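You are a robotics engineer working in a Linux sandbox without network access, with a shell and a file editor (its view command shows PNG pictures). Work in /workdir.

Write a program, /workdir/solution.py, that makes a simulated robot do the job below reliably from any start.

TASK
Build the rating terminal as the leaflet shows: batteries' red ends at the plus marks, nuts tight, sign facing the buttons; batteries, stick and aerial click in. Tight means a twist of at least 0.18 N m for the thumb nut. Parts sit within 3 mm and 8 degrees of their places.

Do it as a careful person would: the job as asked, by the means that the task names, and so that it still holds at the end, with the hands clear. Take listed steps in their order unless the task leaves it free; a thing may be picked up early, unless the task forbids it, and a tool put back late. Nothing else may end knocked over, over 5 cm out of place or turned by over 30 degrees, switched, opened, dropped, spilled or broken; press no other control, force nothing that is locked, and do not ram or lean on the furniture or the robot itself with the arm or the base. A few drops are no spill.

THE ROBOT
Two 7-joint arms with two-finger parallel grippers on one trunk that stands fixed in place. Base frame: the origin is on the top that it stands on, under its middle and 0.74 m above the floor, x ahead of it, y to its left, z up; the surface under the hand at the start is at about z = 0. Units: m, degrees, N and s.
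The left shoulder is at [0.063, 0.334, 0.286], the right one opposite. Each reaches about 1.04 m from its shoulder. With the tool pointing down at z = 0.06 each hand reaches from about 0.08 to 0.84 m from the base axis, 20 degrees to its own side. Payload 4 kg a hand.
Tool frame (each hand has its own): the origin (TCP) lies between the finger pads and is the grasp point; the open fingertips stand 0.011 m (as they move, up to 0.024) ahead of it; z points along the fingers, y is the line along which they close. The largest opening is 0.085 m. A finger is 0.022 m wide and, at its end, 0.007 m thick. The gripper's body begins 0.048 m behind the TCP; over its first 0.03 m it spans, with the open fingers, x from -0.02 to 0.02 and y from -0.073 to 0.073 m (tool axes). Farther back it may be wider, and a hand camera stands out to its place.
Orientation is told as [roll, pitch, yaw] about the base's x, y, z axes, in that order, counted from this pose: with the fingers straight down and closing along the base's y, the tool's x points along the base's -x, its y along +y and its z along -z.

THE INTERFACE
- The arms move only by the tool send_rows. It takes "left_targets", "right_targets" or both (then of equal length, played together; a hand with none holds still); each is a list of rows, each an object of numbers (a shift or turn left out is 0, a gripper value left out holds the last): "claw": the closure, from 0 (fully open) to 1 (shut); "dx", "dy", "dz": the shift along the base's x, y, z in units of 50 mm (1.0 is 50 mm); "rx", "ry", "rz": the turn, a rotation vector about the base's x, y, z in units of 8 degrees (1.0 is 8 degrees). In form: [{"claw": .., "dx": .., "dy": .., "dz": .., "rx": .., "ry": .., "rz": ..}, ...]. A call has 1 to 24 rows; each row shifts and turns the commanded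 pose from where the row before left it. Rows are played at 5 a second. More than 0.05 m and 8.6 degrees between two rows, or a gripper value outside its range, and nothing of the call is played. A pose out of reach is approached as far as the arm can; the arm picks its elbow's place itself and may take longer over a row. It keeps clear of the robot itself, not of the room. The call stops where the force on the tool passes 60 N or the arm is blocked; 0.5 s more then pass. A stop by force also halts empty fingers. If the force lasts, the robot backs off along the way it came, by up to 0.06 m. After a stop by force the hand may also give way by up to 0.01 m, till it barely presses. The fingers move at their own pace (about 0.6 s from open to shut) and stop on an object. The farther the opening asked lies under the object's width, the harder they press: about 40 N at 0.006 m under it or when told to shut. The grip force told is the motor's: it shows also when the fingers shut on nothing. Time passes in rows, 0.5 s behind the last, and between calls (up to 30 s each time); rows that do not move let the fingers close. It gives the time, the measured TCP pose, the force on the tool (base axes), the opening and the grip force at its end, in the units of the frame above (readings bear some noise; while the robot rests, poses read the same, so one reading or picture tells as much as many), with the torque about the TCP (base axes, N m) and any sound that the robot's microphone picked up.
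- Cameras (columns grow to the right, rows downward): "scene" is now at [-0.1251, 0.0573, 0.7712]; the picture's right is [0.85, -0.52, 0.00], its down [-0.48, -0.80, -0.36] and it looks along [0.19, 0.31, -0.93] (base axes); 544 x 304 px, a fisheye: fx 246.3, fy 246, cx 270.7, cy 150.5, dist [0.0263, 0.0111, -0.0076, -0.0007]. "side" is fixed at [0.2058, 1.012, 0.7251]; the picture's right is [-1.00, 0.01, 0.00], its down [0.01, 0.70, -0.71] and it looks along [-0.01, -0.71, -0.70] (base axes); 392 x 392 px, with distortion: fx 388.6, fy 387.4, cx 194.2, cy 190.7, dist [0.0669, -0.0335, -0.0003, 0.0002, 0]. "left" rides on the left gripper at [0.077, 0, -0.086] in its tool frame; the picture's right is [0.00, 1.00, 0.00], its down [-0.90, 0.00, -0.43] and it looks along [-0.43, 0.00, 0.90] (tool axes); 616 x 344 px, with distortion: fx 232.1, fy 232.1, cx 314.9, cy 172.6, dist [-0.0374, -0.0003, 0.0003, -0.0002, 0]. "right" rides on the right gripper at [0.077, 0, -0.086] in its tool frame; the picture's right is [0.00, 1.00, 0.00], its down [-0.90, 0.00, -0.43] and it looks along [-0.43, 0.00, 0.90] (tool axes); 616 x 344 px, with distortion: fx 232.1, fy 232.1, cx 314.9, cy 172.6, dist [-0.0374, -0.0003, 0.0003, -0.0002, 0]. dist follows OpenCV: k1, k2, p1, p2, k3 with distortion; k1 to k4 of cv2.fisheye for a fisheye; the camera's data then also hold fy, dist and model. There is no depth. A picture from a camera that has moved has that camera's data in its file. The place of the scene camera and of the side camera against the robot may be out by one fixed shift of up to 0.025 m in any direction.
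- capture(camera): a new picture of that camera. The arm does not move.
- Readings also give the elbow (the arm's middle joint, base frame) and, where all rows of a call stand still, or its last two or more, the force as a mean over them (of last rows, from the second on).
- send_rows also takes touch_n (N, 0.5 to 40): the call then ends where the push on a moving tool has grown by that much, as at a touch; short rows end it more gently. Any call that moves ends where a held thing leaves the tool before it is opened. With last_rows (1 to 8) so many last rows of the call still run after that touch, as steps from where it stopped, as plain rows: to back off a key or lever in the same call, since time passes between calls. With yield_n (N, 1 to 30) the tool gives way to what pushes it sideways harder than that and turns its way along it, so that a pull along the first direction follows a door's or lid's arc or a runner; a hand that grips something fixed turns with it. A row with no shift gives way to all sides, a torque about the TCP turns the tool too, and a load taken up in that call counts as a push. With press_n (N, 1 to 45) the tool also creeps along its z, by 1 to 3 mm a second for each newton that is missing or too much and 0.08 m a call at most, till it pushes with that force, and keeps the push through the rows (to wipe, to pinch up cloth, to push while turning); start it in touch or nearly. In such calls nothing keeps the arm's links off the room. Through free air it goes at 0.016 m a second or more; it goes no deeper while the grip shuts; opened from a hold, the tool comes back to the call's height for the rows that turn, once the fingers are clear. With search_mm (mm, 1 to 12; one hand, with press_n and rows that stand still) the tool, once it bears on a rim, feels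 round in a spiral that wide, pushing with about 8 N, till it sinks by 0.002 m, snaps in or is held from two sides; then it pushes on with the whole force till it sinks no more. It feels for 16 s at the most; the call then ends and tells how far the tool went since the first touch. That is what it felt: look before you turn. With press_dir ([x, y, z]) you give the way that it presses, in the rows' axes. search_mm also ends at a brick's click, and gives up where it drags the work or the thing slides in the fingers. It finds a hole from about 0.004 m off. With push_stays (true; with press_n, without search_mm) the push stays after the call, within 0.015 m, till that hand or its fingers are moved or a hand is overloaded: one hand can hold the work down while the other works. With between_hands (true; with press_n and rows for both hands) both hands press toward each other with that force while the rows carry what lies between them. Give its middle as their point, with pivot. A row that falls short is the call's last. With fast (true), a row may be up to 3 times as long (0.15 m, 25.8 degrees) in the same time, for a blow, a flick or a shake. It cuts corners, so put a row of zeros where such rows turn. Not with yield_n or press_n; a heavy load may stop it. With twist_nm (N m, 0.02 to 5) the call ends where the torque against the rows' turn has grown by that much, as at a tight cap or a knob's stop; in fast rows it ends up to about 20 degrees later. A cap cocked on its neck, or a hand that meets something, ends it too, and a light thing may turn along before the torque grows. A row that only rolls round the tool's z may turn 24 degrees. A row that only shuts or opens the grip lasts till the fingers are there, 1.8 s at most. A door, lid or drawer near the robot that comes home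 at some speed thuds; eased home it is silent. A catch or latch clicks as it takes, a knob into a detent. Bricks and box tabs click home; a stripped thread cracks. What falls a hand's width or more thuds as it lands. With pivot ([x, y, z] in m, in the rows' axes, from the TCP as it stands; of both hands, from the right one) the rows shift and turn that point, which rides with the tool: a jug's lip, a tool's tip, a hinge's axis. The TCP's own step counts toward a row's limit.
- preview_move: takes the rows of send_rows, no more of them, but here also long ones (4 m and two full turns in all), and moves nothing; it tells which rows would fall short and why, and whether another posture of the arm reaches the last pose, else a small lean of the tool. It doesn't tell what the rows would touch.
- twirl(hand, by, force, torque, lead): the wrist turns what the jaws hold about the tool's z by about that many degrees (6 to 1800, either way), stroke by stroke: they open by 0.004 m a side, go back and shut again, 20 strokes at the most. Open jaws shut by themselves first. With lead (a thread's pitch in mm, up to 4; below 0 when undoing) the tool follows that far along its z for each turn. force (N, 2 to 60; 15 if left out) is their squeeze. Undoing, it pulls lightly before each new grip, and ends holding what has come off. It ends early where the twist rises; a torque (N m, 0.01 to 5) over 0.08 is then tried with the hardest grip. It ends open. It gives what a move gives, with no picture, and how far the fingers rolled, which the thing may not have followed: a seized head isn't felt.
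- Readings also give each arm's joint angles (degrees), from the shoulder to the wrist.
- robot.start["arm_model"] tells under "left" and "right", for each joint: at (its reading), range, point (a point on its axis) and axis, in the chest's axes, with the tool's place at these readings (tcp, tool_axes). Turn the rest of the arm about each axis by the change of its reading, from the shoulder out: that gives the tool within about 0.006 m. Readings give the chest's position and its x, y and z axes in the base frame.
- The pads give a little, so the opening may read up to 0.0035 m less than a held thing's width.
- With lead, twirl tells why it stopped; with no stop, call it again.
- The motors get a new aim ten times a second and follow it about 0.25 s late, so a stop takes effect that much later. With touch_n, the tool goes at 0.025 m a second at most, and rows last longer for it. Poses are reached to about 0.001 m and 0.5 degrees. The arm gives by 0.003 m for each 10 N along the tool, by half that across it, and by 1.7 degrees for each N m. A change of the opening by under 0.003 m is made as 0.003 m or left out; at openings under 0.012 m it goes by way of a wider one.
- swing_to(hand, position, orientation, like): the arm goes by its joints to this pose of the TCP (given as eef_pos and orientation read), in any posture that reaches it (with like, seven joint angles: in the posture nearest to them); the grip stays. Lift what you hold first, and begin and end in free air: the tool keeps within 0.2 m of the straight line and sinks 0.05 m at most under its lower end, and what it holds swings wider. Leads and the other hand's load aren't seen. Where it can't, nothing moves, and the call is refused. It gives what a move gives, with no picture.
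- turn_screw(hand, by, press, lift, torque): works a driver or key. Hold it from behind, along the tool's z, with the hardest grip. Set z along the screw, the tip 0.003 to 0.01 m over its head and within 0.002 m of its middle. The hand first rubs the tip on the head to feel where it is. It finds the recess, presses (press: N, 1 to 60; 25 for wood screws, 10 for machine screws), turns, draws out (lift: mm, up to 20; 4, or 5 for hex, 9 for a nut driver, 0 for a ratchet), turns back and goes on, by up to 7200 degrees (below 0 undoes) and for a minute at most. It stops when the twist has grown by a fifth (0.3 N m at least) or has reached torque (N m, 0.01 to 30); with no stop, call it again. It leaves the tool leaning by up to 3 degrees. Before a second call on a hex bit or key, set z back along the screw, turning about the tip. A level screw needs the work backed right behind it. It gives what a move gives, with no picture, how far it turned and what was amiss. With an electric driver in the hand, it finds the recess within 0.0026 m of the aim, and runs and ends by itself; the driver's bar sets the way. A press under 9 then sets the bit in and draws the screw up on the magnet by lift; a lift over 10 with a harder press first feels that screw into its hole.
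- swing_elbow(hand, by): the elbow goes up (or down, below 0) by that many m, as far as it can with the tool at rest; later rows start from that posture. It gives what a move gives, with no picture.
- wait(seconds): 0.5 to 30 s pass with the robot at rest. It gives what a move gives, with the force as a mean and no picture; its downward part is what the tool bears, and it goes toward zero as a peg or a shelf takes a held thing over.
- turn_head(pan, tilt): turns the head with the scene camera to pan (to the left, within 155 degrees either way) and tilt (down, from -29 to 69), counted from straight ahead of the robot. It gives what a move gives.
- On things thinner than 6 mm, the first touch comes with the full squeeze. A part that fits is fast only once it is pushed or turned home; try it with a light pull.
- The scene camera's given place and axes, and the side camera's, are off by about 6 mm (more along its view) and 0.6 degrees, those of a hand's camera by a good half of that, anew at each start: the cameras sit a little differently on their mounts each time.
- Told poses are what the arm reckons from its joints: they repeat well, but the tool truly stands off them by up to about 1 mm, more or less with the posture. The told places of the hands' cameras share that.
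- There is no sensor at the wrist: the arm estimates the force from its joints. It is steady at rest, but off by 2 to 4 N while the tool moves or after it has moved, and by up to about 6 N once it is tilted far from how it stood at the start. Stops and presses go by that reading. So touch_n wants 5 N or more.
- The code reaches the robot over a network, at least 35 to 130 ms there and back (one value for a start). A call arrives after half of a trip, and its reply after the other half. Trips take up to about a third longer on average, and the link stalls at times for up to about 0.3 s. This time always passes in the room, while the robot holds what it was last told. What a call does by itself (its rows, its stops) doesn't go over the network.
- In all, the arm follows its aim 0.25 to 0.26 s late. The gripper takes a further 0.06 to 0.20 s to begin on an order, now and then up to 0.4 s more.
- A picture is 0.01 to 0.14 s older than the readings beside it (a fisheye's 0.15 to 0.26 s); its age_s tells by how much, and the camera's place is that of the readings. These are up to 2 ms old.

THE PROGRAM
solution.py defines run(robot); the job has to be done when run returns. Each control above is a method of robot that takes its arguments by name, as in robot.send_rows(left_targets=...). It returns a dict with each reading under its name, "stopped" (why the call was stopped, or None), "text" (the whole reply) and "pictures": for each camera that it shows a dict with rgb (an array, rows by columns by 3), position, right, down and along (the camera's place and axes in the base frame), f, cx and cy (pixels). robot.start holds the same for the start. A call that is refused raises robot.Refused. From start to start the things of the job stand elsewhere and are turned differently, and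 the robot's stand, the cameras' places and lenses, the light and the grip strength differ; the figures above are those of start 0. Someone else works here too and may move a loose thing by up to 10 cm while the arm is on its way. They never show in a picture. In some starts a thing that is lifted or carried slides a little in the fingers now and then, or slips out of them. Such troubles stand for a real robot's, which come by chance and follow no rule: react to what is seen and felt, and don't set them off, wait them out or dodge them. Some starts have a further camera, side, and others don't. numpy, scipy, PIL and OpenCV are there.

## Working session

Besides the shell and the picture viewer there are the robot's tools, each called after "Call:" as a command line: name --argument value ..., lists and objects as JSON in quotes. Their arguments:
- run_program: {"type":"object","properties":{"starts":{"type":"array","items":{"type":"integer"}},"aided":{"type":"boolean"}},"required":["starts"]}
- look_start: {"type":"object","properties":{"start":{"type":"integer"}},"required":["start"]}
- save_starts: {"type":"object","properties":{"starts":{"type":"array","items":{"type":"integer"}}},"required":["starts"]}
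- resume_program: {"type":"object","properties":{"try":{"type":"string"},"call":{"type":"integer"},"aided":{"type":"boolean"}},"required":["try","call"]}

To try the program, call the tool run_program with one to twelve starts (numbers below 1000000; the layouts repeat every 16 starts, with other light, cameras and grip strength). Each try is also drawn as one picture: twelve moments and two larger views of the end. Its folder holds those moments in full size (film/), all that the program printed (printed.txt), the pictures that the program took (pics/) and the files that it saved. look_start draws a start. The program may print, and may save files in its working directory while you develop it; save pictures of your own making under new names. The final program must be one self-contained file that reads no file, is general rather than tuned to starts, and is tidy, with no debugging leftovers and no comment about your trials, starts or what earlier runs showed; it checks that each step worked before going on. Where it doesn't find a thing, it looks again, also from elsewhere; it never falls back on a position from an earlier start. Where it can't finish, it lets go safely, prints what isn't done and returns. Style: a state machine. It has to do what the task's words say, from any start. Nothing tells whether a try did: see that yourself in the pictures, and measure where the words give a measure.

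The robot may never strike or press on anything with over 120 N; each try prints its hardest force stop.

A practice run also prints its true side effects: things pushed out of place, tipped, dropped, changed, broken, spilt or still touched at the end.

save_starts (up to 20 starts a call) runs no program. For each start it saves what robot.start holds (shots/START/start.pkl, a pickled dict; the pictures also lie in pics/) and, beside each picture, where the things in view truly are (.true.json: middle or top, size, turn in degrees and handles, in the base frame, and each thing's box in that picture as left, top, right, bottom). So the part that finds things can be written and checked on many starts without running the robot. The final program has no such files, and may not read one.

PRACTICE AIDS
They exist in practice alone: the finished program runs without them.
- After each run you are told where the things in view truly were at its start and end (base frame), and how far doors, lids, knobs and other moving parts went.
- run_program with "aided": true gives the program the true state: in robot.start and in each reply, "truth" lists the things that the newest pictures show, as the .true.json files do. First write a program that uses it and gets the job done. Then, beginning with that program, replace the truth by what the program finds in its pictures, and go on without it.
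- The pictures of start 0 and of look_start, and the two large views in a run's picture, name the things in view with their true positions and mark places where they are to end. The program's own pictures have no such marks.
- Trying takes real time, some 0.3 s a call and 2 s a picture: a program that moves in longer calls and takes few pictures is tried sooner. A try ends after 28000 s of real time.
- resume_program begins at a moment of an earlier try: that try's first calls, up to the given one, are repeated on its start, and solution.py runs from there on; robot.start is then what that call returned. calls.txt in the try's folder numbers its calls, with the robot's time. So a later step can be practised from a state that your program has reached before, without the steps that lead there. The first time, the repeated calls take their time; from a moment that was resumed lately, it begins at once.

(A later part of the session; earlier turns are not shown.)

```bash
cd /workdir && cat src/20_vision.py src/25_finding.py
```

```text
# --------------------------------------------------------------------------- pictures

HUES = {"red": (0, 15, 0.5), "orange": (27, 12, 0.66), "yellow": (53, 13, 0.64), "green": (124, 39, 0.2),
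        "teal": (182, 19, 0.4), "blue": (223, 17, 0.48), "purple": (280, 28, 0.35)}  # hue, spread, least saturation


def ramp(x, middle, spread):
    return np.clip(0.5 + (x - middle) / (2 * spread), 0, 1)


def evened(rgb):
    """The picture with the colour cast and the exposure that make the table's wood look as usual."""
    hue, saturation, value = np.moveaxis(cv2.cvtColor(rgb[::4, ::4].copy(), cv2.COLOR_RGB2HSV), -1, 0)
    wood = rgb[::4, ::4][(hue > 20) & (hue < 55) & (saturation > 0.22) & (saturation < 0.6) & (value > 70)]
    if len(wood) < 400:
        return rgb
    gains = (WOOD / np.median(wood, 0)).astype(np.float32)
    return rgb * gains.mean() * (gains / gains.mean()) ** 0.7


def tones(rgb):
    """For each tone, how much of it each pixel has (0 to 1)."""
    hue, saturation, value = np.moveaxis(cv2.cvtColor(rgb, cv2.COLOR_RGB2HSV), -1, 0)
    chroma = saturation * value
    shares = {name: ramp(-np.abs(wrap(hue - middle)), -spread, 3) * ramp(saturation, least, 0.07) * ramp(chroma, 75 * least + 6, 8)
              for name, (middle, spread, least) in HUES.items()}
    shares["wood"] = ramp(-np.abs(hue - 38), -24, 4) * ramp(saturation, 0.2, 0.07)
    plain = ramp(-chroma, -42, 10)
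    around = cv2.morphologyEx(value, cv2.MORPH_CLOSE, np.ones((61, 61), np.uint8))
    shares["black"] = plain * ramp(-value / np.clip(around, 80, 150), -0.6, 0.15)
    shares["white"] = ramp(-saturation, -0.22, 0.07) * ramp(value, 172, 22)
    shares["grey"] = (1 - shares["wood"]) * (1 - shares["white"]) * (1 - shares["green"])
    shares["any"] = 1 - shares["wood"]
    return shares


class View:
    """A hand camera's picture, with the tool's pose and the grip's opening at that moment."""

    def __init__(self, picture, mount, width, offset=(0, 0, 0)):
        self.rgb = picture["rgb"].astype(np.float32)
        self.f = np.array([picture["f"], picture.get("fy", picture["f"])])
        self.centre = np.array([picture["cx"], picture["cy"]])
        self.dist = np.r_[picture.get("dist", []), np.zeros(5)][:5]
        told = np.column_stack([picture["right"], picture["down"], picture["along"]])
        self.told = frame(Rotation.from_matrix(told).as_matrix(), picture["position"]) @ inverse(NOMINAL_MOUNT)
        self.mount, self.width, self.offset = mount, width, offset
        self.fingers, self.other_arm = finger_shape(width), []

    def tones(self):
        return tones(evened(cv2.GaussianBlur(self.rgb, (0, 0), 0.7)))

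    @property
    def tool(self):
        return moved(self.told, self.offset)

    @property
    def hiding(self):
        return [(self.fingers, self.tool)] + self.other_arm

    @property
    def camera(self):
        return self.tool @ self.mount

    @property
    def eye(self):
        return self.camera[:3, 3]

    def warp(self, xy):
        k1, k2, p1, p2, k3 = self.dist
        x, y = xy[..., 0], xy[..., 1]
        rr = np.minimum(x * x + y * y, 4.0)
        gain = 1 + rr * (k1 + rr * (k2 + rr * k3))
        return np.stack([x * gain + 2 * p1 * x * y + p2 * (rr + 2 * x * x),
                         y * gain + p1 * (rr + 2 * y * y) + 2 * p2 * x * y], -1)

    def project(self, points):
        q = carry(inverse(self.camera), points)
        pixels = self.warp(q[..., :2] / np.maximum(q[..., 2:], 1e-4)) * self.f + self.centre
        return np.where(q[..., 2:] > 0.01, pixels, -1e3)

    def rays(self, pixels):
        target = (np.asarray(pixels, float) - self.centre) / self.f
        xy = target.copy()
        for _ in range(7):
            xy += target - self.warp(xy)
        return unit(np.concatenate([xy, np.ones_like(xy[..., :1])], -1)) @ self.camera[:3, :3].T

    def on_plane(self, pixels, z):
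        rays = self.rays(pixels)
        return self.eye + rays * ((z - self.eye[2]) / np.minimum(rays[..., 2:], -1e-3))

    def inside(self, pixels, margin):
        return np.all((pixels > margin) & (pixels < np.array(self.rgb.shape[1::-1]) - 1 - margin), -1)

    def sample(self, pixels):
        pixels = np.asarray(pixels, np.float32)
        return cv2.remap(self.rgb, pixels[..., 0], pixels[..., 1], cv2.INTER_CUBIC, borderMode=cv2.BORDER_REPLICATE)


def unshaded(colours, paints):
    """Rows of colours with most of the light and shade of each row's paint taken out."""
    return colours - 0.8 * (colours * paints[:, None]).sum(2, keepdims=True) * paints[:, None]


class Edges:
    """The edges of a body that a view should show, and where the picture has them."""

    BESIDE = np.array([-2.2, -0.6, 0.6, 2.2])

    def __init__(self, view, shape, T, others):
        self.view, self.shape = view, shape
        eye = carry(inverse(T), view.eye)
        spacing = 2.0 ** np.round(np.log2(length(eye - shape.middle) * shape.reach ** 0.33 * 0.032))
        points, tangents = shape.outline(eye, spacing)
        world = carry(T, points)
        pixels = view.project(world)
        along = view.project(world + 1e-4 * tangents @ T[:3, :3].T) - pixels
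        sight = lengths(world - view.eye)
        keep = np.flatnonzero(view.inside(pixels, 4) & (lengths(along) * sight > 0.25e-4 * view.f[0]))
        bodies = [(shape, T)] + others
        keep = keep[cast(bodies, view.eye, unit(world[keep] - view.eye))[0] > sight[keep] - 0.4 * MM]
        normals = unit(along[keep]) @ np.array([[0, 1.0], [-1, 0]])
        beside = pixels[keep, None] + self.BESIDE[:, None] * normals[:, None]
        _, colours, owners = cast(bodies, view.eye, view.rays(beside.reshape(-1, 2)))
        colours, owners = colours.reshape(-1, 4, 3), owners.reshape(-1, 4)
        vivid = np.ptp(colours, axis=2) * (owners == 0) * (shape.reach < 0.06)
        paints = unit(colours[np.arange(len(keep)), vivid.argmax(1)]) * (vivid.max(1, keepdims=True) > 50)
        colours = unshaded(colours, paints)
        step = colours[:, 2] - colours[:, 1]
        clutter = lengths(colours[:, 0] - colours[:, 1]) + lengths(colours[:, 3] - colours[:, 2])
        unsure = np.isin(owners, unseen(bodies)).any(1)
        good = (lengths(step) > 25) & (clutter < 0.4 * lengths(step)) & ~unsure
        self.index = keep[good]
        self.points, self.normals, self.step, self.paints = points[self.index], normals[good], step[good], paints[good]
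        self.found, self.strength = np.zeros((len(self.points), 2)), np.zeros(len(self.points))

    def seek(self, T, span):
        """Looks up to span pixels to either side of each edge for the matching step in colour."""
        if not len(self.points):
            return
        offsets = np.arange(-span - 2.5, span + 2.6, 0.5)
        pixels = self.view.project(carry(T, self.points))
        line = pixels[:, None] + offsets[:, None] * self.normals[:, None]
        along = 0.8 * self.normals[:, None, ::-1] * (1, -1)
        profile = unshaded((self.view.sample(line - along) + self.view.sample(line + along)) / 2, self.paints)
        slope = gaussian_filter1d(profile, 1.3, axis=1, order=1)[:, 3:-3] * 2
        offsets, size = offsets[3:-3], lengths(slope)
        agree = np.clip(0.35 + np.einsum("nkc,nc->nk", slope, unit(self.step)) / (size + 1e-6), 0, 1)
        peak = np.zeros(size.shape, bool)
        peak[:, 1:-1] = (size[:, 1:-1] >= size[:, :-2]) & (size[:, 1:-1] > size[:, 2:])
        score = np.sqrt(size) * agree * peak * np.exp(-0.5 * (offsets / (0.9 * span)) ** 2)
        rows, best = np.arange(len(size)), np.clip(score.argmax(1), 1, size.shape[1] - 2)
        a, b, c = (size[rows, best + k] for k in (-1, 0, 1))
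        offset = offsets[best] + 0.25 * np.clip((a - c) / np.minimum(a - 2 * b + c, -1e-6), -1, 1)
        self.found = pixels + offset[:, None] * self.normals
        self.strength = np.clip((b - 2.0) / 10.0, 0, 1) * agree[rows, best] * (score[rows, best] > 0)

    def misses(self, T):
        return ((self.view.project(carry(T, self.points)) - self.found) * self.normals).sum(1)

    def slopes(self, T, about):
        """How the misses change as the body is twisted in the frame `about`."""
        world = carry(T, self.points)
        base = self.view.project(world)
        pull = np.stack([((self.view.project(world + 1e-6 * axis) - base) * self.normals).sum(1) / 1e-6
                         for axis in about[:3, :3].T], 1)
        return np.hstack([pull, np.cross(carry(inverse(about), world), pull)])

    def equations(self, T, slopes, span, tool_slack):
        """Normal equations [H | g] of the misses, allowing for the told tool pose and the body's seeming size to be a little off."""
        misses = self.misses(T)
        weights = self.strength * np.maximum(1 - (misses / (0.6 * span + 0.3)) ** 2, 0) ** 2
        of_tool = self.slopes(T, self.view.tool)
        sight = (carry(T, self.shape.middle) - self.view.eye) @ self.view.tool[:3, :3]
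        J = np.column_stack([of_tool * tool_slack, of_tool[:, :3] @ sight * MM / self.shape.reach, slopes, misses])
        G = J.T @ (J * weights[:, None])
        return (G[7:, 7:] - G[7:, :7] @ np.linalg.solve(G[:7, :7] + np.eye(7), G[:7, 7:]))[:-1]

    def tally(self, T):
        """The weight of the edges that were found in their place, and that of all."""
        weights = np.minimum(lengths(self.step), 120) / 120
        near = np.clip(1.6 - np.abs(self.misses(T)), 0, 1) * np.minimum(3 * self.strength, 1)
        return np.array([weights @ near, weights.sum()])


def slack(mm, degrees):
    """Standard deviations of a twist: mm along and degrees about x, y and z."""
    return np.r_[np.broadcast_to(mm, 3) * MM, np.radians(np.broadcast_to(degrees, 3))]


TOOL_SLACK, NO_SLACK = slack(0.25, 0.035), slack(1e-3, 1e-4)


def fit(views, shape, T, others, leeway, spans, about=None, expected=None):
    """Refines a body's pose by its edges; gives the pose and the share of its edges that match.

    leeway is how far it may be from the expected pose, in the frame `about` (the base's axes
    at its middle by default); spans are the search widths in pixels, pass by pass.
    """
    expected = T if expected is None else expected
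    about = frame(None, carry(expected, shape.middle)) if about is None else about
    tool_slack = TOOL_SLACK if len(views) > 1 else NO_SLACK
    for number, span in enumerate(spans):
        if number % 3 == 0:
            matches = [Edges(view, shape, T, others + view.hiding) for view in views]
        system = np.zeros((6, 7))
        for edges in matches:
            edges.seek(T, span)
            system += edges.equations(T, edges.slopes(T, about), span, tool_slack)
        strayed = to_twist(inverse(about) @ T @ inverse(expected) @ about)
        step = -np.linalg.solve(system[:, :6] + np.diag(leeway ** -2.0), system[:, 6] + strayed / leeway ** 2)
        T = about @ from_twist(step) @ inverse(about) @ T
    found, wanted = sum(edges.tally(T) for edges in matches)
    return T, found / (wanted + 3)


def refit(views, shape, T, others, leeway, about=None):
    """Like fit, but where that matches badly it also starts from around the expected pose."""
    about = frame(None, carry(T, shape.middle)) if about is None else about
    spans = (6, 5, 4, 3, 3, 2, 2, 1.5)
    pose, quality = fit(views, shape, T, others, leeway, spans, about)
    wide = np.diag(leeway)[leeway * np.r_[1, 1, 1, [shape.reach] * 3] > 0.9 * MM]
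    for size, twist in itertools.product((1, -1, 2, -2, 3.5, -3.5), wide):
        if quality < 0.65:
            start = about @ from_twist(size * twist) @ inverse(about) @ T
            other, better = fit(views, shape, start, others, leeway, spans, about, T)
            if better > quality + 0.12:
                pose, quality = other, better
    return pose, quality


def calibrate(views, shape, T, others):
    """The camera's true place on the hand, from views of one body and of the fingers; and the body's pose."""
    leeway = np.r_[slack((20, 20, 1), (0.1, 0.1, 20)), slack(3, 0.5)]
    mount, expected, about = views[0].mount, T, frame(None, T[:3, 3])
    for span in (9, 7, 6, 5, 4, 3, 3, 2, 2, 1.5, 1.5):
        system = np.zeros((12, 13))
        for view in views:
            view.mount = mount
            edges = Edges(view, shape, T, others + view.hiding)
            edges.seek(T, span)
            system += edges.equations(T, np.hstack([edges.slopes(T, about), -edges.slopes(T, view.tool)]), span, TOOL_SLACK)
            fingers = Edges(view, finger_shape(view.width, matched=True), view.tool, [(shape, T)] + others)
            fingers.seek(view.tool, span)
            system[6:, 6:] += fingers.equations(view.tool, -fingers.slopes(view.tool, view.tool), span, slack(0.2, 0.3))
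        strayed = np.r_[to_twist(inverse(about) @ T @ inverse(expected) @ about),
                        mount[:3, 3] - NOMINAL_MOUNT[:3, 3], to_twist(mount @ inverse(NOMINAL_MOUNT))[3:]]
        prior = np.eye(12)
        prior[6:9, 9:] = np.cross(np.eye(3), mount[:3, 3]).T
        prior /= leeway[:, None]
        step = -np.linalg.solve(system[:, :12] + prior.T @ prior, system[:, 12] + prior.T @ (strayed / leeway))
        T, mount = about @ from_twist(step[:6]) @ inverse(about) @ T, from_twist(step[6:]) @ mount
    return mount, T


# --------------------------------------------------------------------------- finding things

CELL = 0.004
GRID = np.stack(np.meshgrid(np.arange(-0.06, 0.7, CELL), np.arange(-0.8, 1.12, CELL), [0.0], indexing="ij"), -1)[:, :, 0]


def lookup(image, pixels, outside):
    pixels = np.asarray(pixels, np.float32)
    return cv2.remap(image, pixels[..., 0], pixels[..., 1], cv2.INTER_LINEAR, borderValue=outside)


class Evidence:
    """What some views show beyond the bodies that are known already."""

    def __init__(self, views, known):
        self.views, self.known = views, known
        self.depths, self.expected, self.maps = [], [], {}
        for view in views:
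            rows, columns = view.rgb.shape[:2]
            pixels = np.stack(np.meshgrid(np.arange(0.5, columns, 2), np.arange(0.5, rows, 2)), -1)
            bodies = known + view.hiding
            depth, colour, owner = cast(bodies, view.eye, view.rays(pixels.reshape(-1, 2)))
            depth[np.isin(owner, unseen(bodies))] = 0
            depth = cv2.erode(depth.reshape(pixels.shape[:2]).astype(np.float32), np.ones((2, 2), np.uint8))
            self.depths.append(cv2.resize(depth, (columns, rows), interpolation=cv2.INTER_NEAREST))
            self.expected.append(tones(colour.reshape(*pixels.shape[:2], 3).astype(np.float32)))

    def map(self, tone):
        """For each view: 1 where it has the tone unexpectedly, -1 where it lacks it, 0 where that tells nothing."""
        if tone not in self.maps:
            self.maps[tone] = []
            for view, expected in zip(self.views, self.expected):
                usual = cv2.resize(cv2.dilate(expected[tone], np.ones((3, 3), np.uint8)), view.rgb.shape[1::-1])
                printed = 0.7 * view.tones["white"] if tone in HUES else 0
                self.maps[tone].append(np.minimum(2 * view.tones[tone] - 1 + printed, 1 - usual).astype(np.float32))
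        return self.maps[tone]

    def ballots(self, points, tone):
        """For each view: whether it sees the points, and its vote (-1 to 1) for the tone there."""
        for view, depth, image in zip(self.views, self.depths, self.map(tone)):
            pixels = view.project(points)
            seen = lookup(depth, pixels, 0) > 0.985 * lengths(points - view.eye) - 2 * MM
            yield seen, lookup(image, pixels, 0) * seen

    def votes(self, points, tone):
        """The sum of the views' votes for this tone at each point, and how many see the point."""
        seen, votes = zip(*self.ballots(points, tone))
        return np.sum(votes, 0), np.sum(seen, 0)

    def plan(self, tone, z, where):
        """The votes for a tone over the table's grid at height z, within a mask."""
        rows, columns = (slice(hits.min(), hits.max() + 1) for hits in np.nonzero(where))
        total, count = self.votes(GRID[rows, columns] + z * EZ, tone)
        plan = np.zeros(where.shape, np.float32)
        plan[rows, columns] = total / (count + 0.5)
        return plan * where

    def backing(self, shape, poses):
        """For each pose of a small shape: how well (-1 to 1) the views show its paints, and by how many pixels."""
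        total, whole = np.zeros((2, len(poses)))
        for tone, points, areas, shows in shape.tinted:
            world = points @ poses[:, :3, :3].transpose(0, 2, 1) + poses[:, None, :3, 3]
            for view, (seen, votes) in zip(self.views, self.ballots(world, tone)):
                eyes = np.einsum("nij,ni->nj", poses[:, :3, :3], view.eye - poses[:, :3, 3])
                facing = np.maximum(eyes @ areas.T - (points * areas).sum(1), 0) * shows[(eyes @ BEARINGS.T).argmax(1)]
                pixels = facing * view.f[0] ** 2 / lengths(view.eye - world) ** 3
                total, whole = total + (pixels * votes).sum(1), whole + (pixels * seen).sum(1)
        return total / (whole + 20), total

    def cover(self, shape, T):
        """Like backing, for one pose but pixel by pixel."""
        total = whole = 0
        for index, view in enumerate(self.views):
            corners = view.project(carry(T, shape.corners))
            (u0, v0), (u1, v1) = np.clip([corners.min(0), corners.max(0) + 1], 0, view.rgb.shape[1::-1]).astype(int)
            u, v = (axis.ravel() for axis in np.meshgrid(np.arange(u0, u1), np.arange(v0, v1)))
            depth, colour, owner = cast([(shape, T)], view.eye, view.rays(np.c_[u, v]))
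            seen = (owner == 0) & (self.depths[index][v, u] > 0.985 * depth - 2 * MM)
            for tone, *_ in shape.tinted:
                painted = seen & (lengths(unit(colour) - unit(PAINTS[tone])) < 1e-3)
                total, whole = total + self.map(tone)[index][v, u] @ painted, whole + painted.sum()
        return total / (whole + 20), total

    def around(self, point, count=3):
        """The same, from the nearest views that have the point in plain sight."""
        sights = sorted((length(point - view.eye), index) for index, view in enumerate(self.views)
                        if lookup(self.depths[index], view.project(point[None, None]), 0) > 0 and view.inside(view.project(point), 12))
        part = copy.copy(self)
        part.views, part.depths, part.expected = ([items[index] for _, index in sights[:count]]
                                                  for items in (self.views, self.depths, self.expected))
        part.maps = {}
        return part


def table_ends(evidence):
    """Where along y the table's wood ends, to the right and to the left."""
    total, count = evidence.votes(GRID[15:165:3], "any")
    bare = ((total < 0).sum(0) > 0.15 * (count > 0).sum(0)) | ((count > 0).sum(0) < 10)
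    y = GRID[0, :, 1]
    return y[~bare & (y < -0.3)].max(initial=y[0]), y[~bare & (y > 0.65)].min(initial=y[-1])


def rectangles(plan, size, count):
    """The likeliest level poses (x, y, yaw up to a half turn) of a rectangle of votes that has others around it."""
    reach = int(np.hypot(*size) / 2 / CELL) + 6
    offsets = np.stack(np.meshgrid(*[np.arange(-reach, reach + 1) * CELL] * 2, [0.0], indexing="ij"), -1)[:, :, 0]
    yaws, scores = np.arange(0, 180, 3.0), []
    for yaw in yaws:
        beyond = (np.abs(carry(turn(EZ, -yaw), offsets)[..., :2]) - np.divide(size, 2)).max(-1)
        inside, rim = ramp(-beyond, 0, CELL / 2), np.clip(-beyond / CELL, -1, 1) * (np.abs(beyond) < 4 * CELL)
        scores.append(cv2.filter2D(plan, -1, inside / inside.sum() / 2 + rim / np.abs(rim).sum(), borderType=cv2.BORDER_CONSTANT))
    scores = np.array(scores)
    for _ in range(count):
        k, i, j = np.unravel_index(scores.argmax(), scores.shape)
        if scores[k, i, j] > 0.35:
            yield level(*GRID[i, j], yaws[k])
        scores[np.abs(wrap(2 * (yaws - yaws[k]))) < 30, max(i - 5, 0):i + 6, max(j - 5, 0):j + 6] = 0


def find_leaflet(evidence, where):
    """The pose of the leaflet's stand, by the straight foot of its sheet."""
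    plan = evidence.plan("any", 0, where & (GRID[..., 0] > 0.36))
    plan = np.clip(2.5 * plan + 1.1, -1, 1) * (np.abs(plan) > 0.01)
    for spot in rectangles(plan, (0.43, 0.044), 1):
        return spot if spot[0, 1] > 0 else spot @ turn(EZ, 180)
    return None


def levels(bodies, spot):
    """The heights that something could rest on around a spot."""
    eye = np.r_[spot[:2], 1.0]
    points = np.concatenate([[spot], ring(spot, 0.012, 0.012)[0], ring(spot, 0.024, 0.024)[0]])
    rays = unit(points - eye)
    heights = np.round(1 + cast(bodies, eye, rays)[0] * rays[:, 2], 3)
    values, counts = np.unique(heights[heights < 0.06], return_counts=True)
    return values[np.argsort(-counts)[:2]] if len(values) else [0.0]


def resting(shape, attitude, spot, z):
    """The pose with this attitude that has the shape's brightest part over spot and its lowest point at z."""
    origin = np.r_[spot[:2], 0] - carry(attitude, shape.tinted[-1][1].mean(0))
    return moved(attitude, np.r_[origin[:2], z - carry(attitude, shape.corners)[:, 2].min()])


class Flat:
    """How a large flat thing is found: by its tone, at one of the heights, within a leeway."""

    def __init__(self, shape, tone, heights, leeway):
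        self.shape, self.tone, self.heights, self.leeway = shape, tone, heights, leeway

    def refine(self, evidence, pose):
        views = evidence.around(carry(pose, self.shape.middle)).views or evidence.views[-2:]
        return fit(views, self.shape, pose, evidence.known, self.leeway, (8, 6, 5, 4, 3, 3, 2, 2, 1.5))

    def near(self, evidence, pose):
        """Its pose if it is about where it was, else None."""
        pose, quality = self.refine(evidence, pose)
        return pose if quality > 0.55 else None

    def find(self, evidence, where):
        """Its pose if it lies within the mask, else None."""
        best, pose = 0.4, None
        for spot in rectangles(evidence.plan(self.tone, self.heights[0] + 0.01, where), (self.shape.hi - self.shape.lo)[:2], 3):
            for z, flip in itertools.product(self.heights, (0, 180)):
                T, quality = self.refine(evidence, spot @ level(0, 0, z, flip))
                if quality > best:
                    best, pose = quality, T
            if best > 0.55:
                break
        return pose


class Small:
    """How a small painted thing is found.

    rests are the ways it can lie: (axis, degrees about it, how usual that is, mm that it sinks into a hole).
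    """

    def __init__(self, shape, rests):
        self.shape = shape
        upright_is_round = shape.round.all()
        ways = [(turn(EZ, yaw) @ turn(axis, degrees), usual, sum(sunk) * MM) for axis, degrees, usual, *sunk in rests
                for yaw in ([0] if upright_is_round and degrees % 180 == 0 else range(0, 360, 15))]
        self.attitudes, self.usual, self.sunk = (np.array(column) for column in zip(*ways))

    def guesses(self, evidence, spot):
        """The ways of lying near a spot that the views back best, and how usual they are."""
        heights = levels(evidence.known, spot)
        poses = np.array([resting(self.shape, attitude, spot, max(z - sunk, 0))
                          for z in heights for attitude, sunk in zip(self.attitudes, self.sunk)])
        usual = np.tile(self.usual, len(heights))
        for step, keep in ((6 * MM, 40), (3 * MM, 24), (1.5 * MM, 14), (0.8 * MM, 6)):
            moves = np.array([shift(x * step, y * step, 0) for x in (-1, 0, 1) for y in (-1, 0, 1)])
            tried = moves[None] @ poses[:, None]
            scores = evidence.backing(self.shape, tried.reshape(-1, 4, 4))[1].reshape(len(poses), -1)
            order = np.argsort(-scores.max(1) - np.abs(scores.max(1)) * (usual - 1))[:keep]
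            poses, usual = tried[order, scores.argmax(1)[order]], usual[order]
        return list(zip(poses, usual))

    def confirm(self, evidence, guesses):
        """The best of the guesses after refining them by their edges, and its merit (0 to 1)."""
        found = []
        for T, usual in guesses:
            if evidence.views and evidence.backing(self.shape, T[None])[0][0] > -0.2:
                T, quality = fit(evidence.views, self.shape, T, evidence.known, slack((4, 4, 1), (0.5, 0.5, 8)), (4, 3, 3, 2, 2, 1.5))
                share, pixels = evidence.cover(self.shape, T)
                found.append((usual * pixels * (0.5 + quality), (quality + share) / 2, T))
        _, merit, pose = max(found, key=lambda entry: entry[0], default=(0, 0, None))
        return pose, merit

    def at(self, evidence, spot, *more):
        evidence = evidence.around(spot)
        pose, merit = self.confirm(evidence, self.guesses(evidence, spot) + list(more))
        if pose is not None and merit < 0.7:
            leaning = fit(evidence.views, self.shape, pose, evidence.known, slack(4, 12), (5, 4, 4, 3, 3, 3, 2, 2, 1.5))[0]
            leaning, better = self.confirm(evidence, [(leaning, 1)])
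            if better > merit + 0.08:
                return leaning, better
        return pose, merit

    def near(self, evidence, pose):
        """Its pose if it is about where it was, else None."""
        pose, merit = self.at(evidence, carry(pose, self.shape.tinted[-1][1].mean(0)), (pose, 0.9))
        return pose if merit > 0.45 else None

    def find(self, evidence, where):
        """Its pose if it lies within the mask, else None."""
        tone, points = self.shape.tinted[-1][:2]
        size = max(2, int(np.ptp(points, axis=0).mean() * 0.7 / CELL))
        heights = (0.007, 0.02, 0.033, 0.046)
        plans = np.array([cv2.blur(evidence.plan(tone, z, where) - ~where, (size, size)) for z in heights])
        pose, best = None, 0.35
        for _ in range(6):
            k, i, j = np.unravel_index(plans.argmax(), plans.shape)
            if plans[k, i, j] <= 0 or best > 0.6:
                break
            plans[:, max(i - 4, 0):i + 5, max(j - 4, 0):j + 5] = -1
            T, merit = self.at(evidence, GRID[i, j] + heights[k] * EZ)
            if merit > best:
                pose, best = T, merit
        return pose
```

```bash
cd /workdir && cat src/30_arm.py src/35_parts.py
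```

```text
# --------------------------------------------------------------------------- the arms

UPPER_ARM, FOREARM, WRIST = 0.4208, 0.3143, 0.3095


class Setback(Exception):
    """A move or a step did not turn out as planned."""


class NoWay(Setback):
    """An arm cannot get to where it should go; it has not moved."""


def pointing(position, yaw, pitch=0):
    """A tool pose that points down, turned by yaw and pitched about its closing axis."""
    return level(*position, yaw) @ frame(TOOL_DOWN) @ turn(EY, pitch)


def heading(T):
    """A tool's orientation as its yaw (degrees) and the rotation vector that tips it from upright."""
    attitude = Rotation.from_matrix(T[:3, :3] @ TOOL_DOWN)
    yaw = np.degrees(2 * np.arctan2(*attitude.as_quat()[2:]))
    return yaw, (Rotation.from_euler("z", -yaw, degrees=True) * attitude).as_rotvec()


def between(A, B, step=0.04, degrees=8.0):
    """Poses on the straight way from A (left out) to B."""
    far, turned = apart(A, B)
    count = max(1, int(np.ceil(max(far / step, turned / degrees) - 1e-6)))
    spin = to_twist(inverse(A) @ B)[3:]
    return [moved(A @ from_twist(np.r_[0, 0, 0, spin * t]), (B[:3, 3] - A[:3, 3]) * t) for t in np.arange(1, count + 1) / count]


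def row(A, B):
    step = (B[:3, 3] - A[:3, 3]) / 0.05
    spin = Rotation.from_matrix(B[:3, :3] @ A[:3, :3].T).as_rotvec(degrees=True) / 8
    return dict(zip(("dx", "dy", "dz", "rx", "ry", "rz"), np.r_[step, spin].tolist()))


def arch(start, goal, height, bulge, spin, timing):
    """A way that rises to height, crosses over with a bulge away from the robot and sinks to the goal.

    It turns by spin degrees; timing is the share of the crossing at which it does so, or None for all along.
    """
    (yaw, tipped), (_, tipped_at_goal) = heading(start), heading(goal)
    a, b = (np.r_[T[:2, 3], max(T[2, 3], height)] for T in (start, goal))
    keys = np.array([(0, 0), (1, 1)] if timing is None else [(0, 0), (timing, 0), (timing, 1), (1, 1)], float)
    sway = np.degrees(length(tipped_at_goal - tipped))
    poses = [start]
    for first, last in zip(keys, keys[1:]):
        crossed, turned = last - first
        count = int(np.ceil(max(crossed * (length(b - a) + 2 * bulge) / 0.036, np.hypot(turned * spin, crossed * sway) / 7.6)))
        for t, u in np.linspace(first, last, count + 1):
            attitude = turn(EZ, yaw + u * spin) @ from_twist(np.r_[0, 0, 0, tipped + t * (tipped_at_goal - tipped)])
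            poses.append(moved(attitude @ frame(TOOL_DOWN), a + t * (b - a) + np.sin(np.pi * t) * bulge * EX))
    way = [start]
    for pose in poses[1:] + [goal]:
        if np.abs(pose - way[-1]).max() > 1e-5:
            way += between(way[-1], pose, 0.045, 8.3)
    return way


class Arm:
    """One arm with its gripper and hand camera. Poses are corrected by what that camera has shown."""

    def __init__(self, robot, readings, side):
        self.robot, self.readings, self.side = robot, readings, side
        self.sign = 1 if side == "left" else -1
        self.shoulder = np.array([0.06, 0.33 * self.sign, 0.2858])
        self.mount, self.offset, self.bias = NOMINAL_MOUNT, np.zeros(3), np.zeros(3)
        self.aim = self.pose
        self.heard = ""

    def read(self, name):
        return self.readings[f"{self.side}_{name}"]

    @property
    def pose(self):
        attitude = Rotation.from_euler("xyz", self.read("orientation"), degrees=True).as_matrix()
        return frame(attitude @ TOOL_DOWN, self.read("eef_pos") + self.bias)

    @property
    def width(self):
        return float(np.clip(self.read("grip_width"), 0, FULL_OPENING + 0.0003))

    @property
    def force(self):
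        return np.array(self.read("wrist_force"))

    @property
    def bodies(self):
        """Rough stand-ins for the hand and the elbow, as seen by the other arm."""
        hand = Shape([rod(0, 0, 100, -420, 25, UNSEEN, None)])
        return [(hand, self.pose), (Shape([rod(0, 0, 70, -70, 70, UNSEEN, None)]), frame(None, self.read("elbow")))]

    def postures(self, poses):
        """For each pose: how far the wrist is from the shoulder, how it is bent and how the hand is rolled."""
        poses = np.asarray(poses)
        fingers = poses[:, :3, 2]
        wrist = poses[:, :3, 3] - WRIST * fingers - self.shoulder
        span = lengths(wrist)
        sag = np.arccos(np.clip((span ** 2 + FOREARM ** 2 - UPPER_ARM ** 2) / (2 * span * FOREARM), -1, 1))
        slope = (np.arcsin(wrist[:, 2] / span) - sag)[:, None]
        forearm = np.cos(slope) * unit(wrist * (1, 1, 0)) + np.sin(slope) * EZ
        hinge = np.cross(forearm, fingers)
        bend = np.arctan2(lengths(hinge), (forearm * fingers).sum(1))
        roll = np.arctan2((hinge * poses[:, :3, 0]).sum(1), -(hinge * poses[:, :3, 1]).sum(1))
        return span, np.degrees(bend), np.degrees(roll)

    def strain(self, poses):
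        """For each pose: 0 if it is reached with ease, more near the arm's limits, infinite beyond them."""
        span, bend, roll = self.postures(poses)
        nearness = np.stack([(0.275 - span) / 0.03, (span - 0.69) / 0.032, (bend - 100) / 12, (20 - bend) / 17,
                             (np.abs(roll) - 135) / 38])
        return np.where(nearness.max(0) > 1, np.inf, (np.maximum(nearness, 0) ** 2).sum(0))

    def take(self, reply):
        self.readings.update({name: value for name, value in reply.items() if name != "pictures"})
        self.heard += " ".join(line for line in reply["text"].splitlines() if line.startswith("heard"))
        return reply["stopped"]

    def rows(self, poses):
        return [row(A, B) for A, B in zip([self.aim] + poses, poses)]

    def play(self, poses, **options):
        """Runs through the poses; gives the reason if the robot stopped short of the last."""
        for first in range(0, len(poses), 24):
            part = poses[first:first + 24]
            stopped = self.take(self.robot.send_rows(**{f"{self.side}_targets": self.rows(part)}, **options))
            self.aim = self.pose if stopped or "press_n" in options else part[-1]
            if stopped:
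                return stopped
        return None

    def follow(self, way):
        """Goes a way through free air, and makes up for a shortfall at its end."""
        for _ in range(3):
            stopped = self.play(way)
            far, turned = apart(self.pose, way[-1])
            if not stopped and far < 2.5 * MM and turned < 1.5:
                return
            self.aim = self.pose
            if stopped or far > 0.04 or length(self.force) > 12:
                break
            way = between(self.aim, way[-1])
        raise Setback(stopped or f"the {self.side} arm fell short")

    def line(self, goal, step=0.03):
        self.follow(between(self.aim, goal, step))

    def feel(self, goal, step, newtons):
        """Goes slowly toward the goal; tells whether the hand met something."""
        return bool(self.play(between(self.aim, goal, step), touch_n=newtons))

    def press(self, newtons, rows=5, **options):
        self.play([self.aim] * rows, press_n=newtons, press_dir=[0, 0, -1], **options)

    def ease(self):
        """Takes the push off what the hand bears on."""
        for _ in range(6):
            if self.force[2] < 6:
                break
            self.play([moved(self.aim, (self.force[2] - 2) / 3 * MM * EZ)])
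            self.aim = self.pose

    def grip(self, width):
        claw = float(np.clip(1 - width / FULL_OPENING, 0, 1))
        self.take(self.robot.send_rows(**{f"{self.side}_targets": [{"claw": claw}]}))

    def look(self):
        view = View(self.robot.capture(camera=self.side)["pictures"][self.side], self.mount, self.width, self.offset)
        self.bias = self.bias + view.tool[:3, 3] - self.pose[:3, 3]
        self.aim = moved(self.aim, 0.6 * (view.tool[:3, 3] - self.aim[:3, 3]))
        return view

    def can_follow(self, way):
        """Asks the robot whether it can go this way without meeting itself."""
        stride = int(np.ceil(len(way) / 24))
        rows = self.rows(way[::-1][::stride][::-1])
        return "every row is in reach" in self.robot.preview_move(**{f"{self.side}_targets": rows})["text"]

    def ways(self, start, goal, balls, bodies):
        """Ways from start to goal that the arm reaches and that keep clear of the bodies, lowest first."""
        room = min(0.015, clearance([start, goal], balls, bodies, 0.02) - 0.002)
        spin = wrap(heading(goal)[0] - heading(start)[0])
        for height, bulge, timing in itertools.product((0, 0.11, 0.15, 0.2, 0.27, 0.36), (0, 0.07, 0.15), (None, 0.5, 0, 1)):
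            if 0 < height < min(start[2, 3], goal[2, 3]):
                continue
            for degrees in (spin, spin - np.copysign(360, spin)):
                way = arch(start, goal, height, bulge, degrees, timing)
                out_of_reach = np.isinf(self.strain(way))
                strays = out_of_reach[np.argmin(out_of_reach):].any()
                if strays or np.abs(np.diff(self.postures(way)[2])).max(initial=0) > 60:
                    continue
                if clearance(way, balls, bodies, room) >= room:
                    yield way[1:] or way

    def travel(self, goal, bodies, load=np.zeros((0, 4)), onward=()):
        """Goes to the goal through free air, provided that it could go on from there through `onward`."""
        balls = np.concatenate([hand_balls(round(self.width, 3)), load])
        for way in itertools.islice(self.ways(self.aim, goal, balls, bodies), 0, 13, 4):
            if self.can_follow(way + list(onward)):
                self.follow(way)
                return
        raise NoWay(f"the {self.side} arm has no way there")


# --------------------------------------------------------------------------- the parts and how to hold them

HOVER = 0.055
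ROUND = [turn(EZ, degrees) for degrees in range(0, 360, 15)]
PITCHES = (0, -15, 15, -30, 30, -45, 45)

Hold = collections.namedtuple("Hold", "tool width cost")
Grasp = collections.namedtuple("Grasp", "tool spin opening cost")
Move = collections.namedtuple("Move", "arm hold pick place goal cost")


@dataclasses.dataclass
class Kind:
    """What is known of a sort of part."""

    finder: object
    holds: list
    spins: list  # the turns that leave it as it was
    rests: list  # the attitudes in which it may be put down on the way
    depth: float  # how far it goes down from the rim of its seat
    clicks: bool = False
    screws: bool = False


def holds(point, width, depths, azimuths=(0,), side=0, pitches=PITCHES, cost=0.0):
    """Tool poses in a part's frame that grip it at point, coming from above or turned by `side` about the closing axis.

    The fingers' foremost corner passes the point by one of the depths; all sizes are in mm.
    """
    found = []
    for azimuth, pitch, (rank, depth) in itertools.product(azimuths, pitches, enumerate(depths)):
        lean = np.sign(pitch)
        corner = pointing(np.multiply(point, MM), azimuth, side) @ shift(-lean * max(3, 11 - 0.3 * abs(pitch)) * MM, 0, depth * MM)
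        tool = corner @ turn(EY, pitch) @ shift(lean * 11 * MM, 0, -fingertip(width * MM))
        found.append(Hold(tool, width * MM, cost + 0.8 * rank + (pitch / 45) ** 2))
    return found


def endwise(width, depth, cost):
    """The hold that closes on the two ends of a round part."""
    return [hold._replace(tool=turn(EX, 90) @ hold.tool) for hold in holds((0, 0, 0), width, [depth], (0, 180), pitches=[0], cost=cost)]


def all_ways(attitude):
    return [spin @ attitude for spin in ROUND[::2]]


def button_kind(paint):
    finder = Small(button_shape(paint), [(EX, 0, 1, 7), (EX, 0, 0.95), (EX, 14, 0.85), (EX, 27, 0.9), (EX, 97, 0.85), (EX, 180, 0.85)])
    grips = holds((0, 0, 19), 28, (7, 3)) + holds((0, 0, 8.5), 34.4, (6,), side=180, cost=1)
    return Kind(finder, grips, ROUND, ROUND[:1] + all_ways(turn(EX, 97)), 7 * MM)


LYING = [(EX, 90, 0.88), (EX, -90, 0.88)]
LAID = all_ways(turn(EX, 90)) + all_ways(turn(EX, -90))
TRAY_FINDER = Flat(TRAY, "grey", [0], slack((6, 6, 0.3), (0.1, 0.1, 3)))
CASE_FINDER = Flat(CASE, "grey", [0], slack((6, 6, 0.3), (0.1, 0.1, 3)))
BOARD_KIND = Kind(Flat(BOARD, "green", [0.014, 0], slack((6, 6, 2), (2, 1, 3))),
                  [hold for azimuth in range(0, 180, 30) for hold in holds((0, 0, 8), 17.8, [3.5], [azimuth], cost=abs(azimuth - 90) / 45)],
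                  ROUND[::12], ROUND[:12:2], 9.6 * MM)
PLATE_KIND = Kind(Flat(PLATE, "white", [0.014, 0], slack((6, 6, 2), (3, 3, 3))),
                  holds((0, BLOCK_Y, 13), 18, [6.5], (0, 180)), ROUND[:1], ROUND[::2], 18 * MM)
BATTERY_KIND = Kind(Small(BATTERY, [(EX, 90, 1), (EX, 73, 0.9), (EX, 107, 0.9), (EX, 0, 0.88), (EX, 180, 0.88)]),
                    holds((0, 0, 0), 14, (5.5, 3.5), side=90) + holds((0, 0, 0), 14, (5.5, 3.5), side=-90) + endwise(49, 5.5, 4),
                    ROUND, LAID[:12], 7 * MM, clicks=True)
NUT_KIND = Kind(Small(NUT, [(EX, 0, 1), (EX, 20, 0.88), (EX, 90, 0.9)]), holds((0, 0, 0), 25.6, (5, 2)),
                ROUND + [spin @ turn(EX, 180) for spin in ROUND], ROUND[:1], 10.4 * MM, screws=True)
STICK_KIND = Kind(Small(STICK, [(EX, 0, 1, 8)] + LYING + [(EY, 90, 0.85), (EY, -90, 0.85)]),
                  holds((0, 0, 32), 8.6, (12, 7), (0, 180)) + holds((0, 0, 32), 17.4, (12, 3), (90, 270), cost=0.5),
                  ROUND[:1], LAID, 9 * MM, clicks=True)
AERIAL_KIND = Kind(Small(AERIAL, [(EX, 0, 1), (EX, 90, 0.9)]), holds((0, 0, 21), 12.6, (9, 4.5)),
                   ROUND, ROUND[:1] + LAID[:12], 7 * MM, clicks=True)
SIGN_KIND = Kind(Small(SIGN, [(EX, 0, 1, 16)] + LYING), holds((0, 0, 63), 4, [12], (0, 180)), ROUND[:1], LAID, 15 * MM)


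class Thing:
    """Something on the table. A part also has its seat in the case's frame, and a guide to find the seat by."""

    def __init__(self, name, finder, kind=None, guide=None, seat=None, home=None):
        self.name, self.finder, self.shape = name, finder, finder.shape
        self.kind, self.guide, self.seat, self.home = kind, guide, seat, home
        self.pose = self.last_seen = None
        self.fitted, self.tries = False, 0

    @property
    def centre(self):
        return carry(self.pose, self.shape.middle)


def part(name, kind, guide, x, y, z, attitude=np.eye(4), home=None):
    return Thing(name, kind.finder, kind, guide, shift(x * MM, y * MM, z * MM) @ attitude, home)


def parts_list(case):
    """The parts in the leaflet's order."""
    board = part("switch board", BOARD_KIND, case, 0, BUTTON_Y, RAILS)
    plate = part("face plate", PLATE_KIND, case, 0, 0, RIM)
    top = RIM + PLATE_TOP
    return ([part("battery", BATTERY_KIND, case, x, BAY_Y, 19, turn(EY, 90)) for x in BAYS] + [board]
            + [part(f"{colour} button", button_kind(PAINTS[colour]), board, (k - 2) * BUTTON_PITCH, BUTTON_Y, RAILS + 5)
               for k, colour in enumerate(BUTTON_COLOURS)] + [plate]
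            + [part("thumb nut", NUT_KIND, plate, side * STUD_X, STUD_Y, top + 7) for side in SIDES]
            + [part("memory stick", STICK_KIND, plate, -SOCKET_X, BLOCK_Y, top + 4, home=shift(-0.09, 0.075, 0.004)),
               part("aerial", AERIAL_KIND, plate, SOCKET_X, BLOCK_Y, top + 6, home=shift(0.09, 0.075, 0.012)),
               part("sign", SIGN_KIND, plate, 0, BLOCK_Y, top, home=shift(0, 0.087, 0.012))])


def backed(tool, height):
    """The tool's pose drawn up by height, along the faces of its pads."""
    return moved(tool, height * unit(EZ - tool[2, 1] * tool[:3, 1]))


class Grasps:
    """The best grasp of a part at one pose, for each arm and hold. At its seat the hand should stand more upright."""

    def __init__(self, kind, pose, arms, bodies, whim, at_seat=False):
        self.kind, self.pose, self.bodies = kind, pose, bodies
        self.tools = pose @ np.array(kind.spins)[None] @ np.array([hold.tool for hold in kind.holds])[:, None]
        tools = self.tools.reshape(-1, 4, 4)
        lifted = tools + (shift(0, 0, HOVER) - np.eye(4))
        tilt, lean = np.degrees(np.arccos(np.clip(-tools[:, 2, 2], -1, 1))), np.degrees(np.arcsin(np.abs(tools[:, 2, 1]).clip(0, 1)))
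        steepest = 7 if at_seat and kind.screws else 56
        awkward = np.where((tilt < steepest) & (lean < 16), (2.5 if at_seat else 1) * (tilt / 30) ** 2 + (lean / 8) ** 2, np.inf)
        self.least, self.settled = {}, {}
        for arm in arms:
            turned = (arm.postures(tools)[2] / 180) ** 2
            costs = awkward + 2 * arm.strain(tools) + arm.strain(lifted) + 0.5 * turned + whim * np.random.random(len(tools))
            self.least[arm] = costs.reshape(self.tools.shape[:2])

    def crowding(self, tool, width, opening):
        """What it costs that the hand comes near other things on its way down."""
        wide, shut = hand_balls(round(opening, 4)), hand_balls(round(width + 0.6 * MM, 4))
        if clearance([backed(tool, h) for h in (0, 0.01, 0.025)], wide, [(self.kind.finder.shape, self.pose)], MM) < 0:
            return np.inf
        nearest = min(clearance([tool], balls, self.bodies, MM) for balls in (wide, shut))
        if nearest < -3 * MM:
            return np.inf
        room = clearance([backed(tool, h) for h in (0.004, 0.014, 0.03, HOVER)], wide, self.bodies, 5 * MM)
        return np.inf if room < -3 * MM else (4 + 3 * (0.5 - nearest / MM)) * (nearest < 0.5 * MM) + ((5 - room / MM) / 2.5) ** 2

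    def best(self, arm, index):
        if (arm, index) not in self.settled:
            width, costs = self.kind.holds[index].width, self.least[arm][index]
            best = Grasp(None, None, None, np.inf)
            for k, (margin, extra) in itertools.product(np.argsort(costs), ((12 * MM, 0), (6 * MM, 0.7))):
                if costs[k] + extra < best.cost:
                    cost = costs[k] + extra + self.crowding(self.tools[index, k], width, width + margin)
                    if cost < best.cost:
                        best = Grasp(self.tools[index, k], self.kind.spins[k], width + margin, cost)
            self.settled[arm, index] = best
        return self.settled[arm, index]


def best_move(source, target, limit=np.inf):
    """The cheapest way to take a part in one grip from the source (None: it is in the hand) to the target, or None."""
    ends = [target] + [source] * (source is not None)
    options = [(hold.cost + sum(end.least[arm][index].min() for end in ends), arm, index, hold)
               for arm in target.least for index, hold in enumerate(target.kind.holds)]
    move = None
    for bound, arm, index, hold in sorted(options, key=lambda option: option[0]):
        if bound >= limit:
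            break
        grasps = [end.best(arm, index) for end in ends]
        cost = hold.cost + sum(grasp.cost for grasp in grasps)
        if cost < limit:
            move, limit = Move(arm, hold, grasps[-1], grasps[0], target.pose, cost), cost
    return move


def resting_places(kind, bodies, table, near):
    """For each of a part's rests: poses on the bare table with room around them, some near a point and some between the arms."""
    plan = GRID[::3, ::3]
    eye = np.array([0.3, 0.1, 30.0])
    bare = (cast(bodies, eye, unit(plan.reshape(-1, 3) - eye))[2] < 0).reshape(plan.shape[:2]) & table[::3, ::3]
    room = cv2.distanceTransform(np.pad(bare & (plan[..., 0] > 0.05), 1).astype(np.uint8), cv2.DIST_L2, 5)[1:-1, 1:-1] * 3 * CELL
    shape = kind.finder.shape
    for attitude in kind.rests:
        outline = carry(attitude, shape.corners - shape.middle)
        footprint = np.zeros((31, 31), np.uint8)
        cv2.fillConvexPoly(footprint, cv2.convexHull(np.round(outline[:, 1::-1] / (3 * CELL) + 15).astype(np.int32)), 1)
        margin = cv2.erode(room, footprint)
        for wish in (near, (0.33, 0.0), (0.3, 0.3)):
            merit = np.where(margin > 0.02, 3 * np.minimum(margin, 0.07) - lengths(plan[..., :2] - wish[:2]), -np.inf)
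            if merit.max() > -np.inf:
                spot = plan[np.unravel_index(merit.argmax(), merit.shape)]
                yield moved(attitude, spot - carry(attitude, shape.middle) - outline[:, 2].min() * EZ)
```

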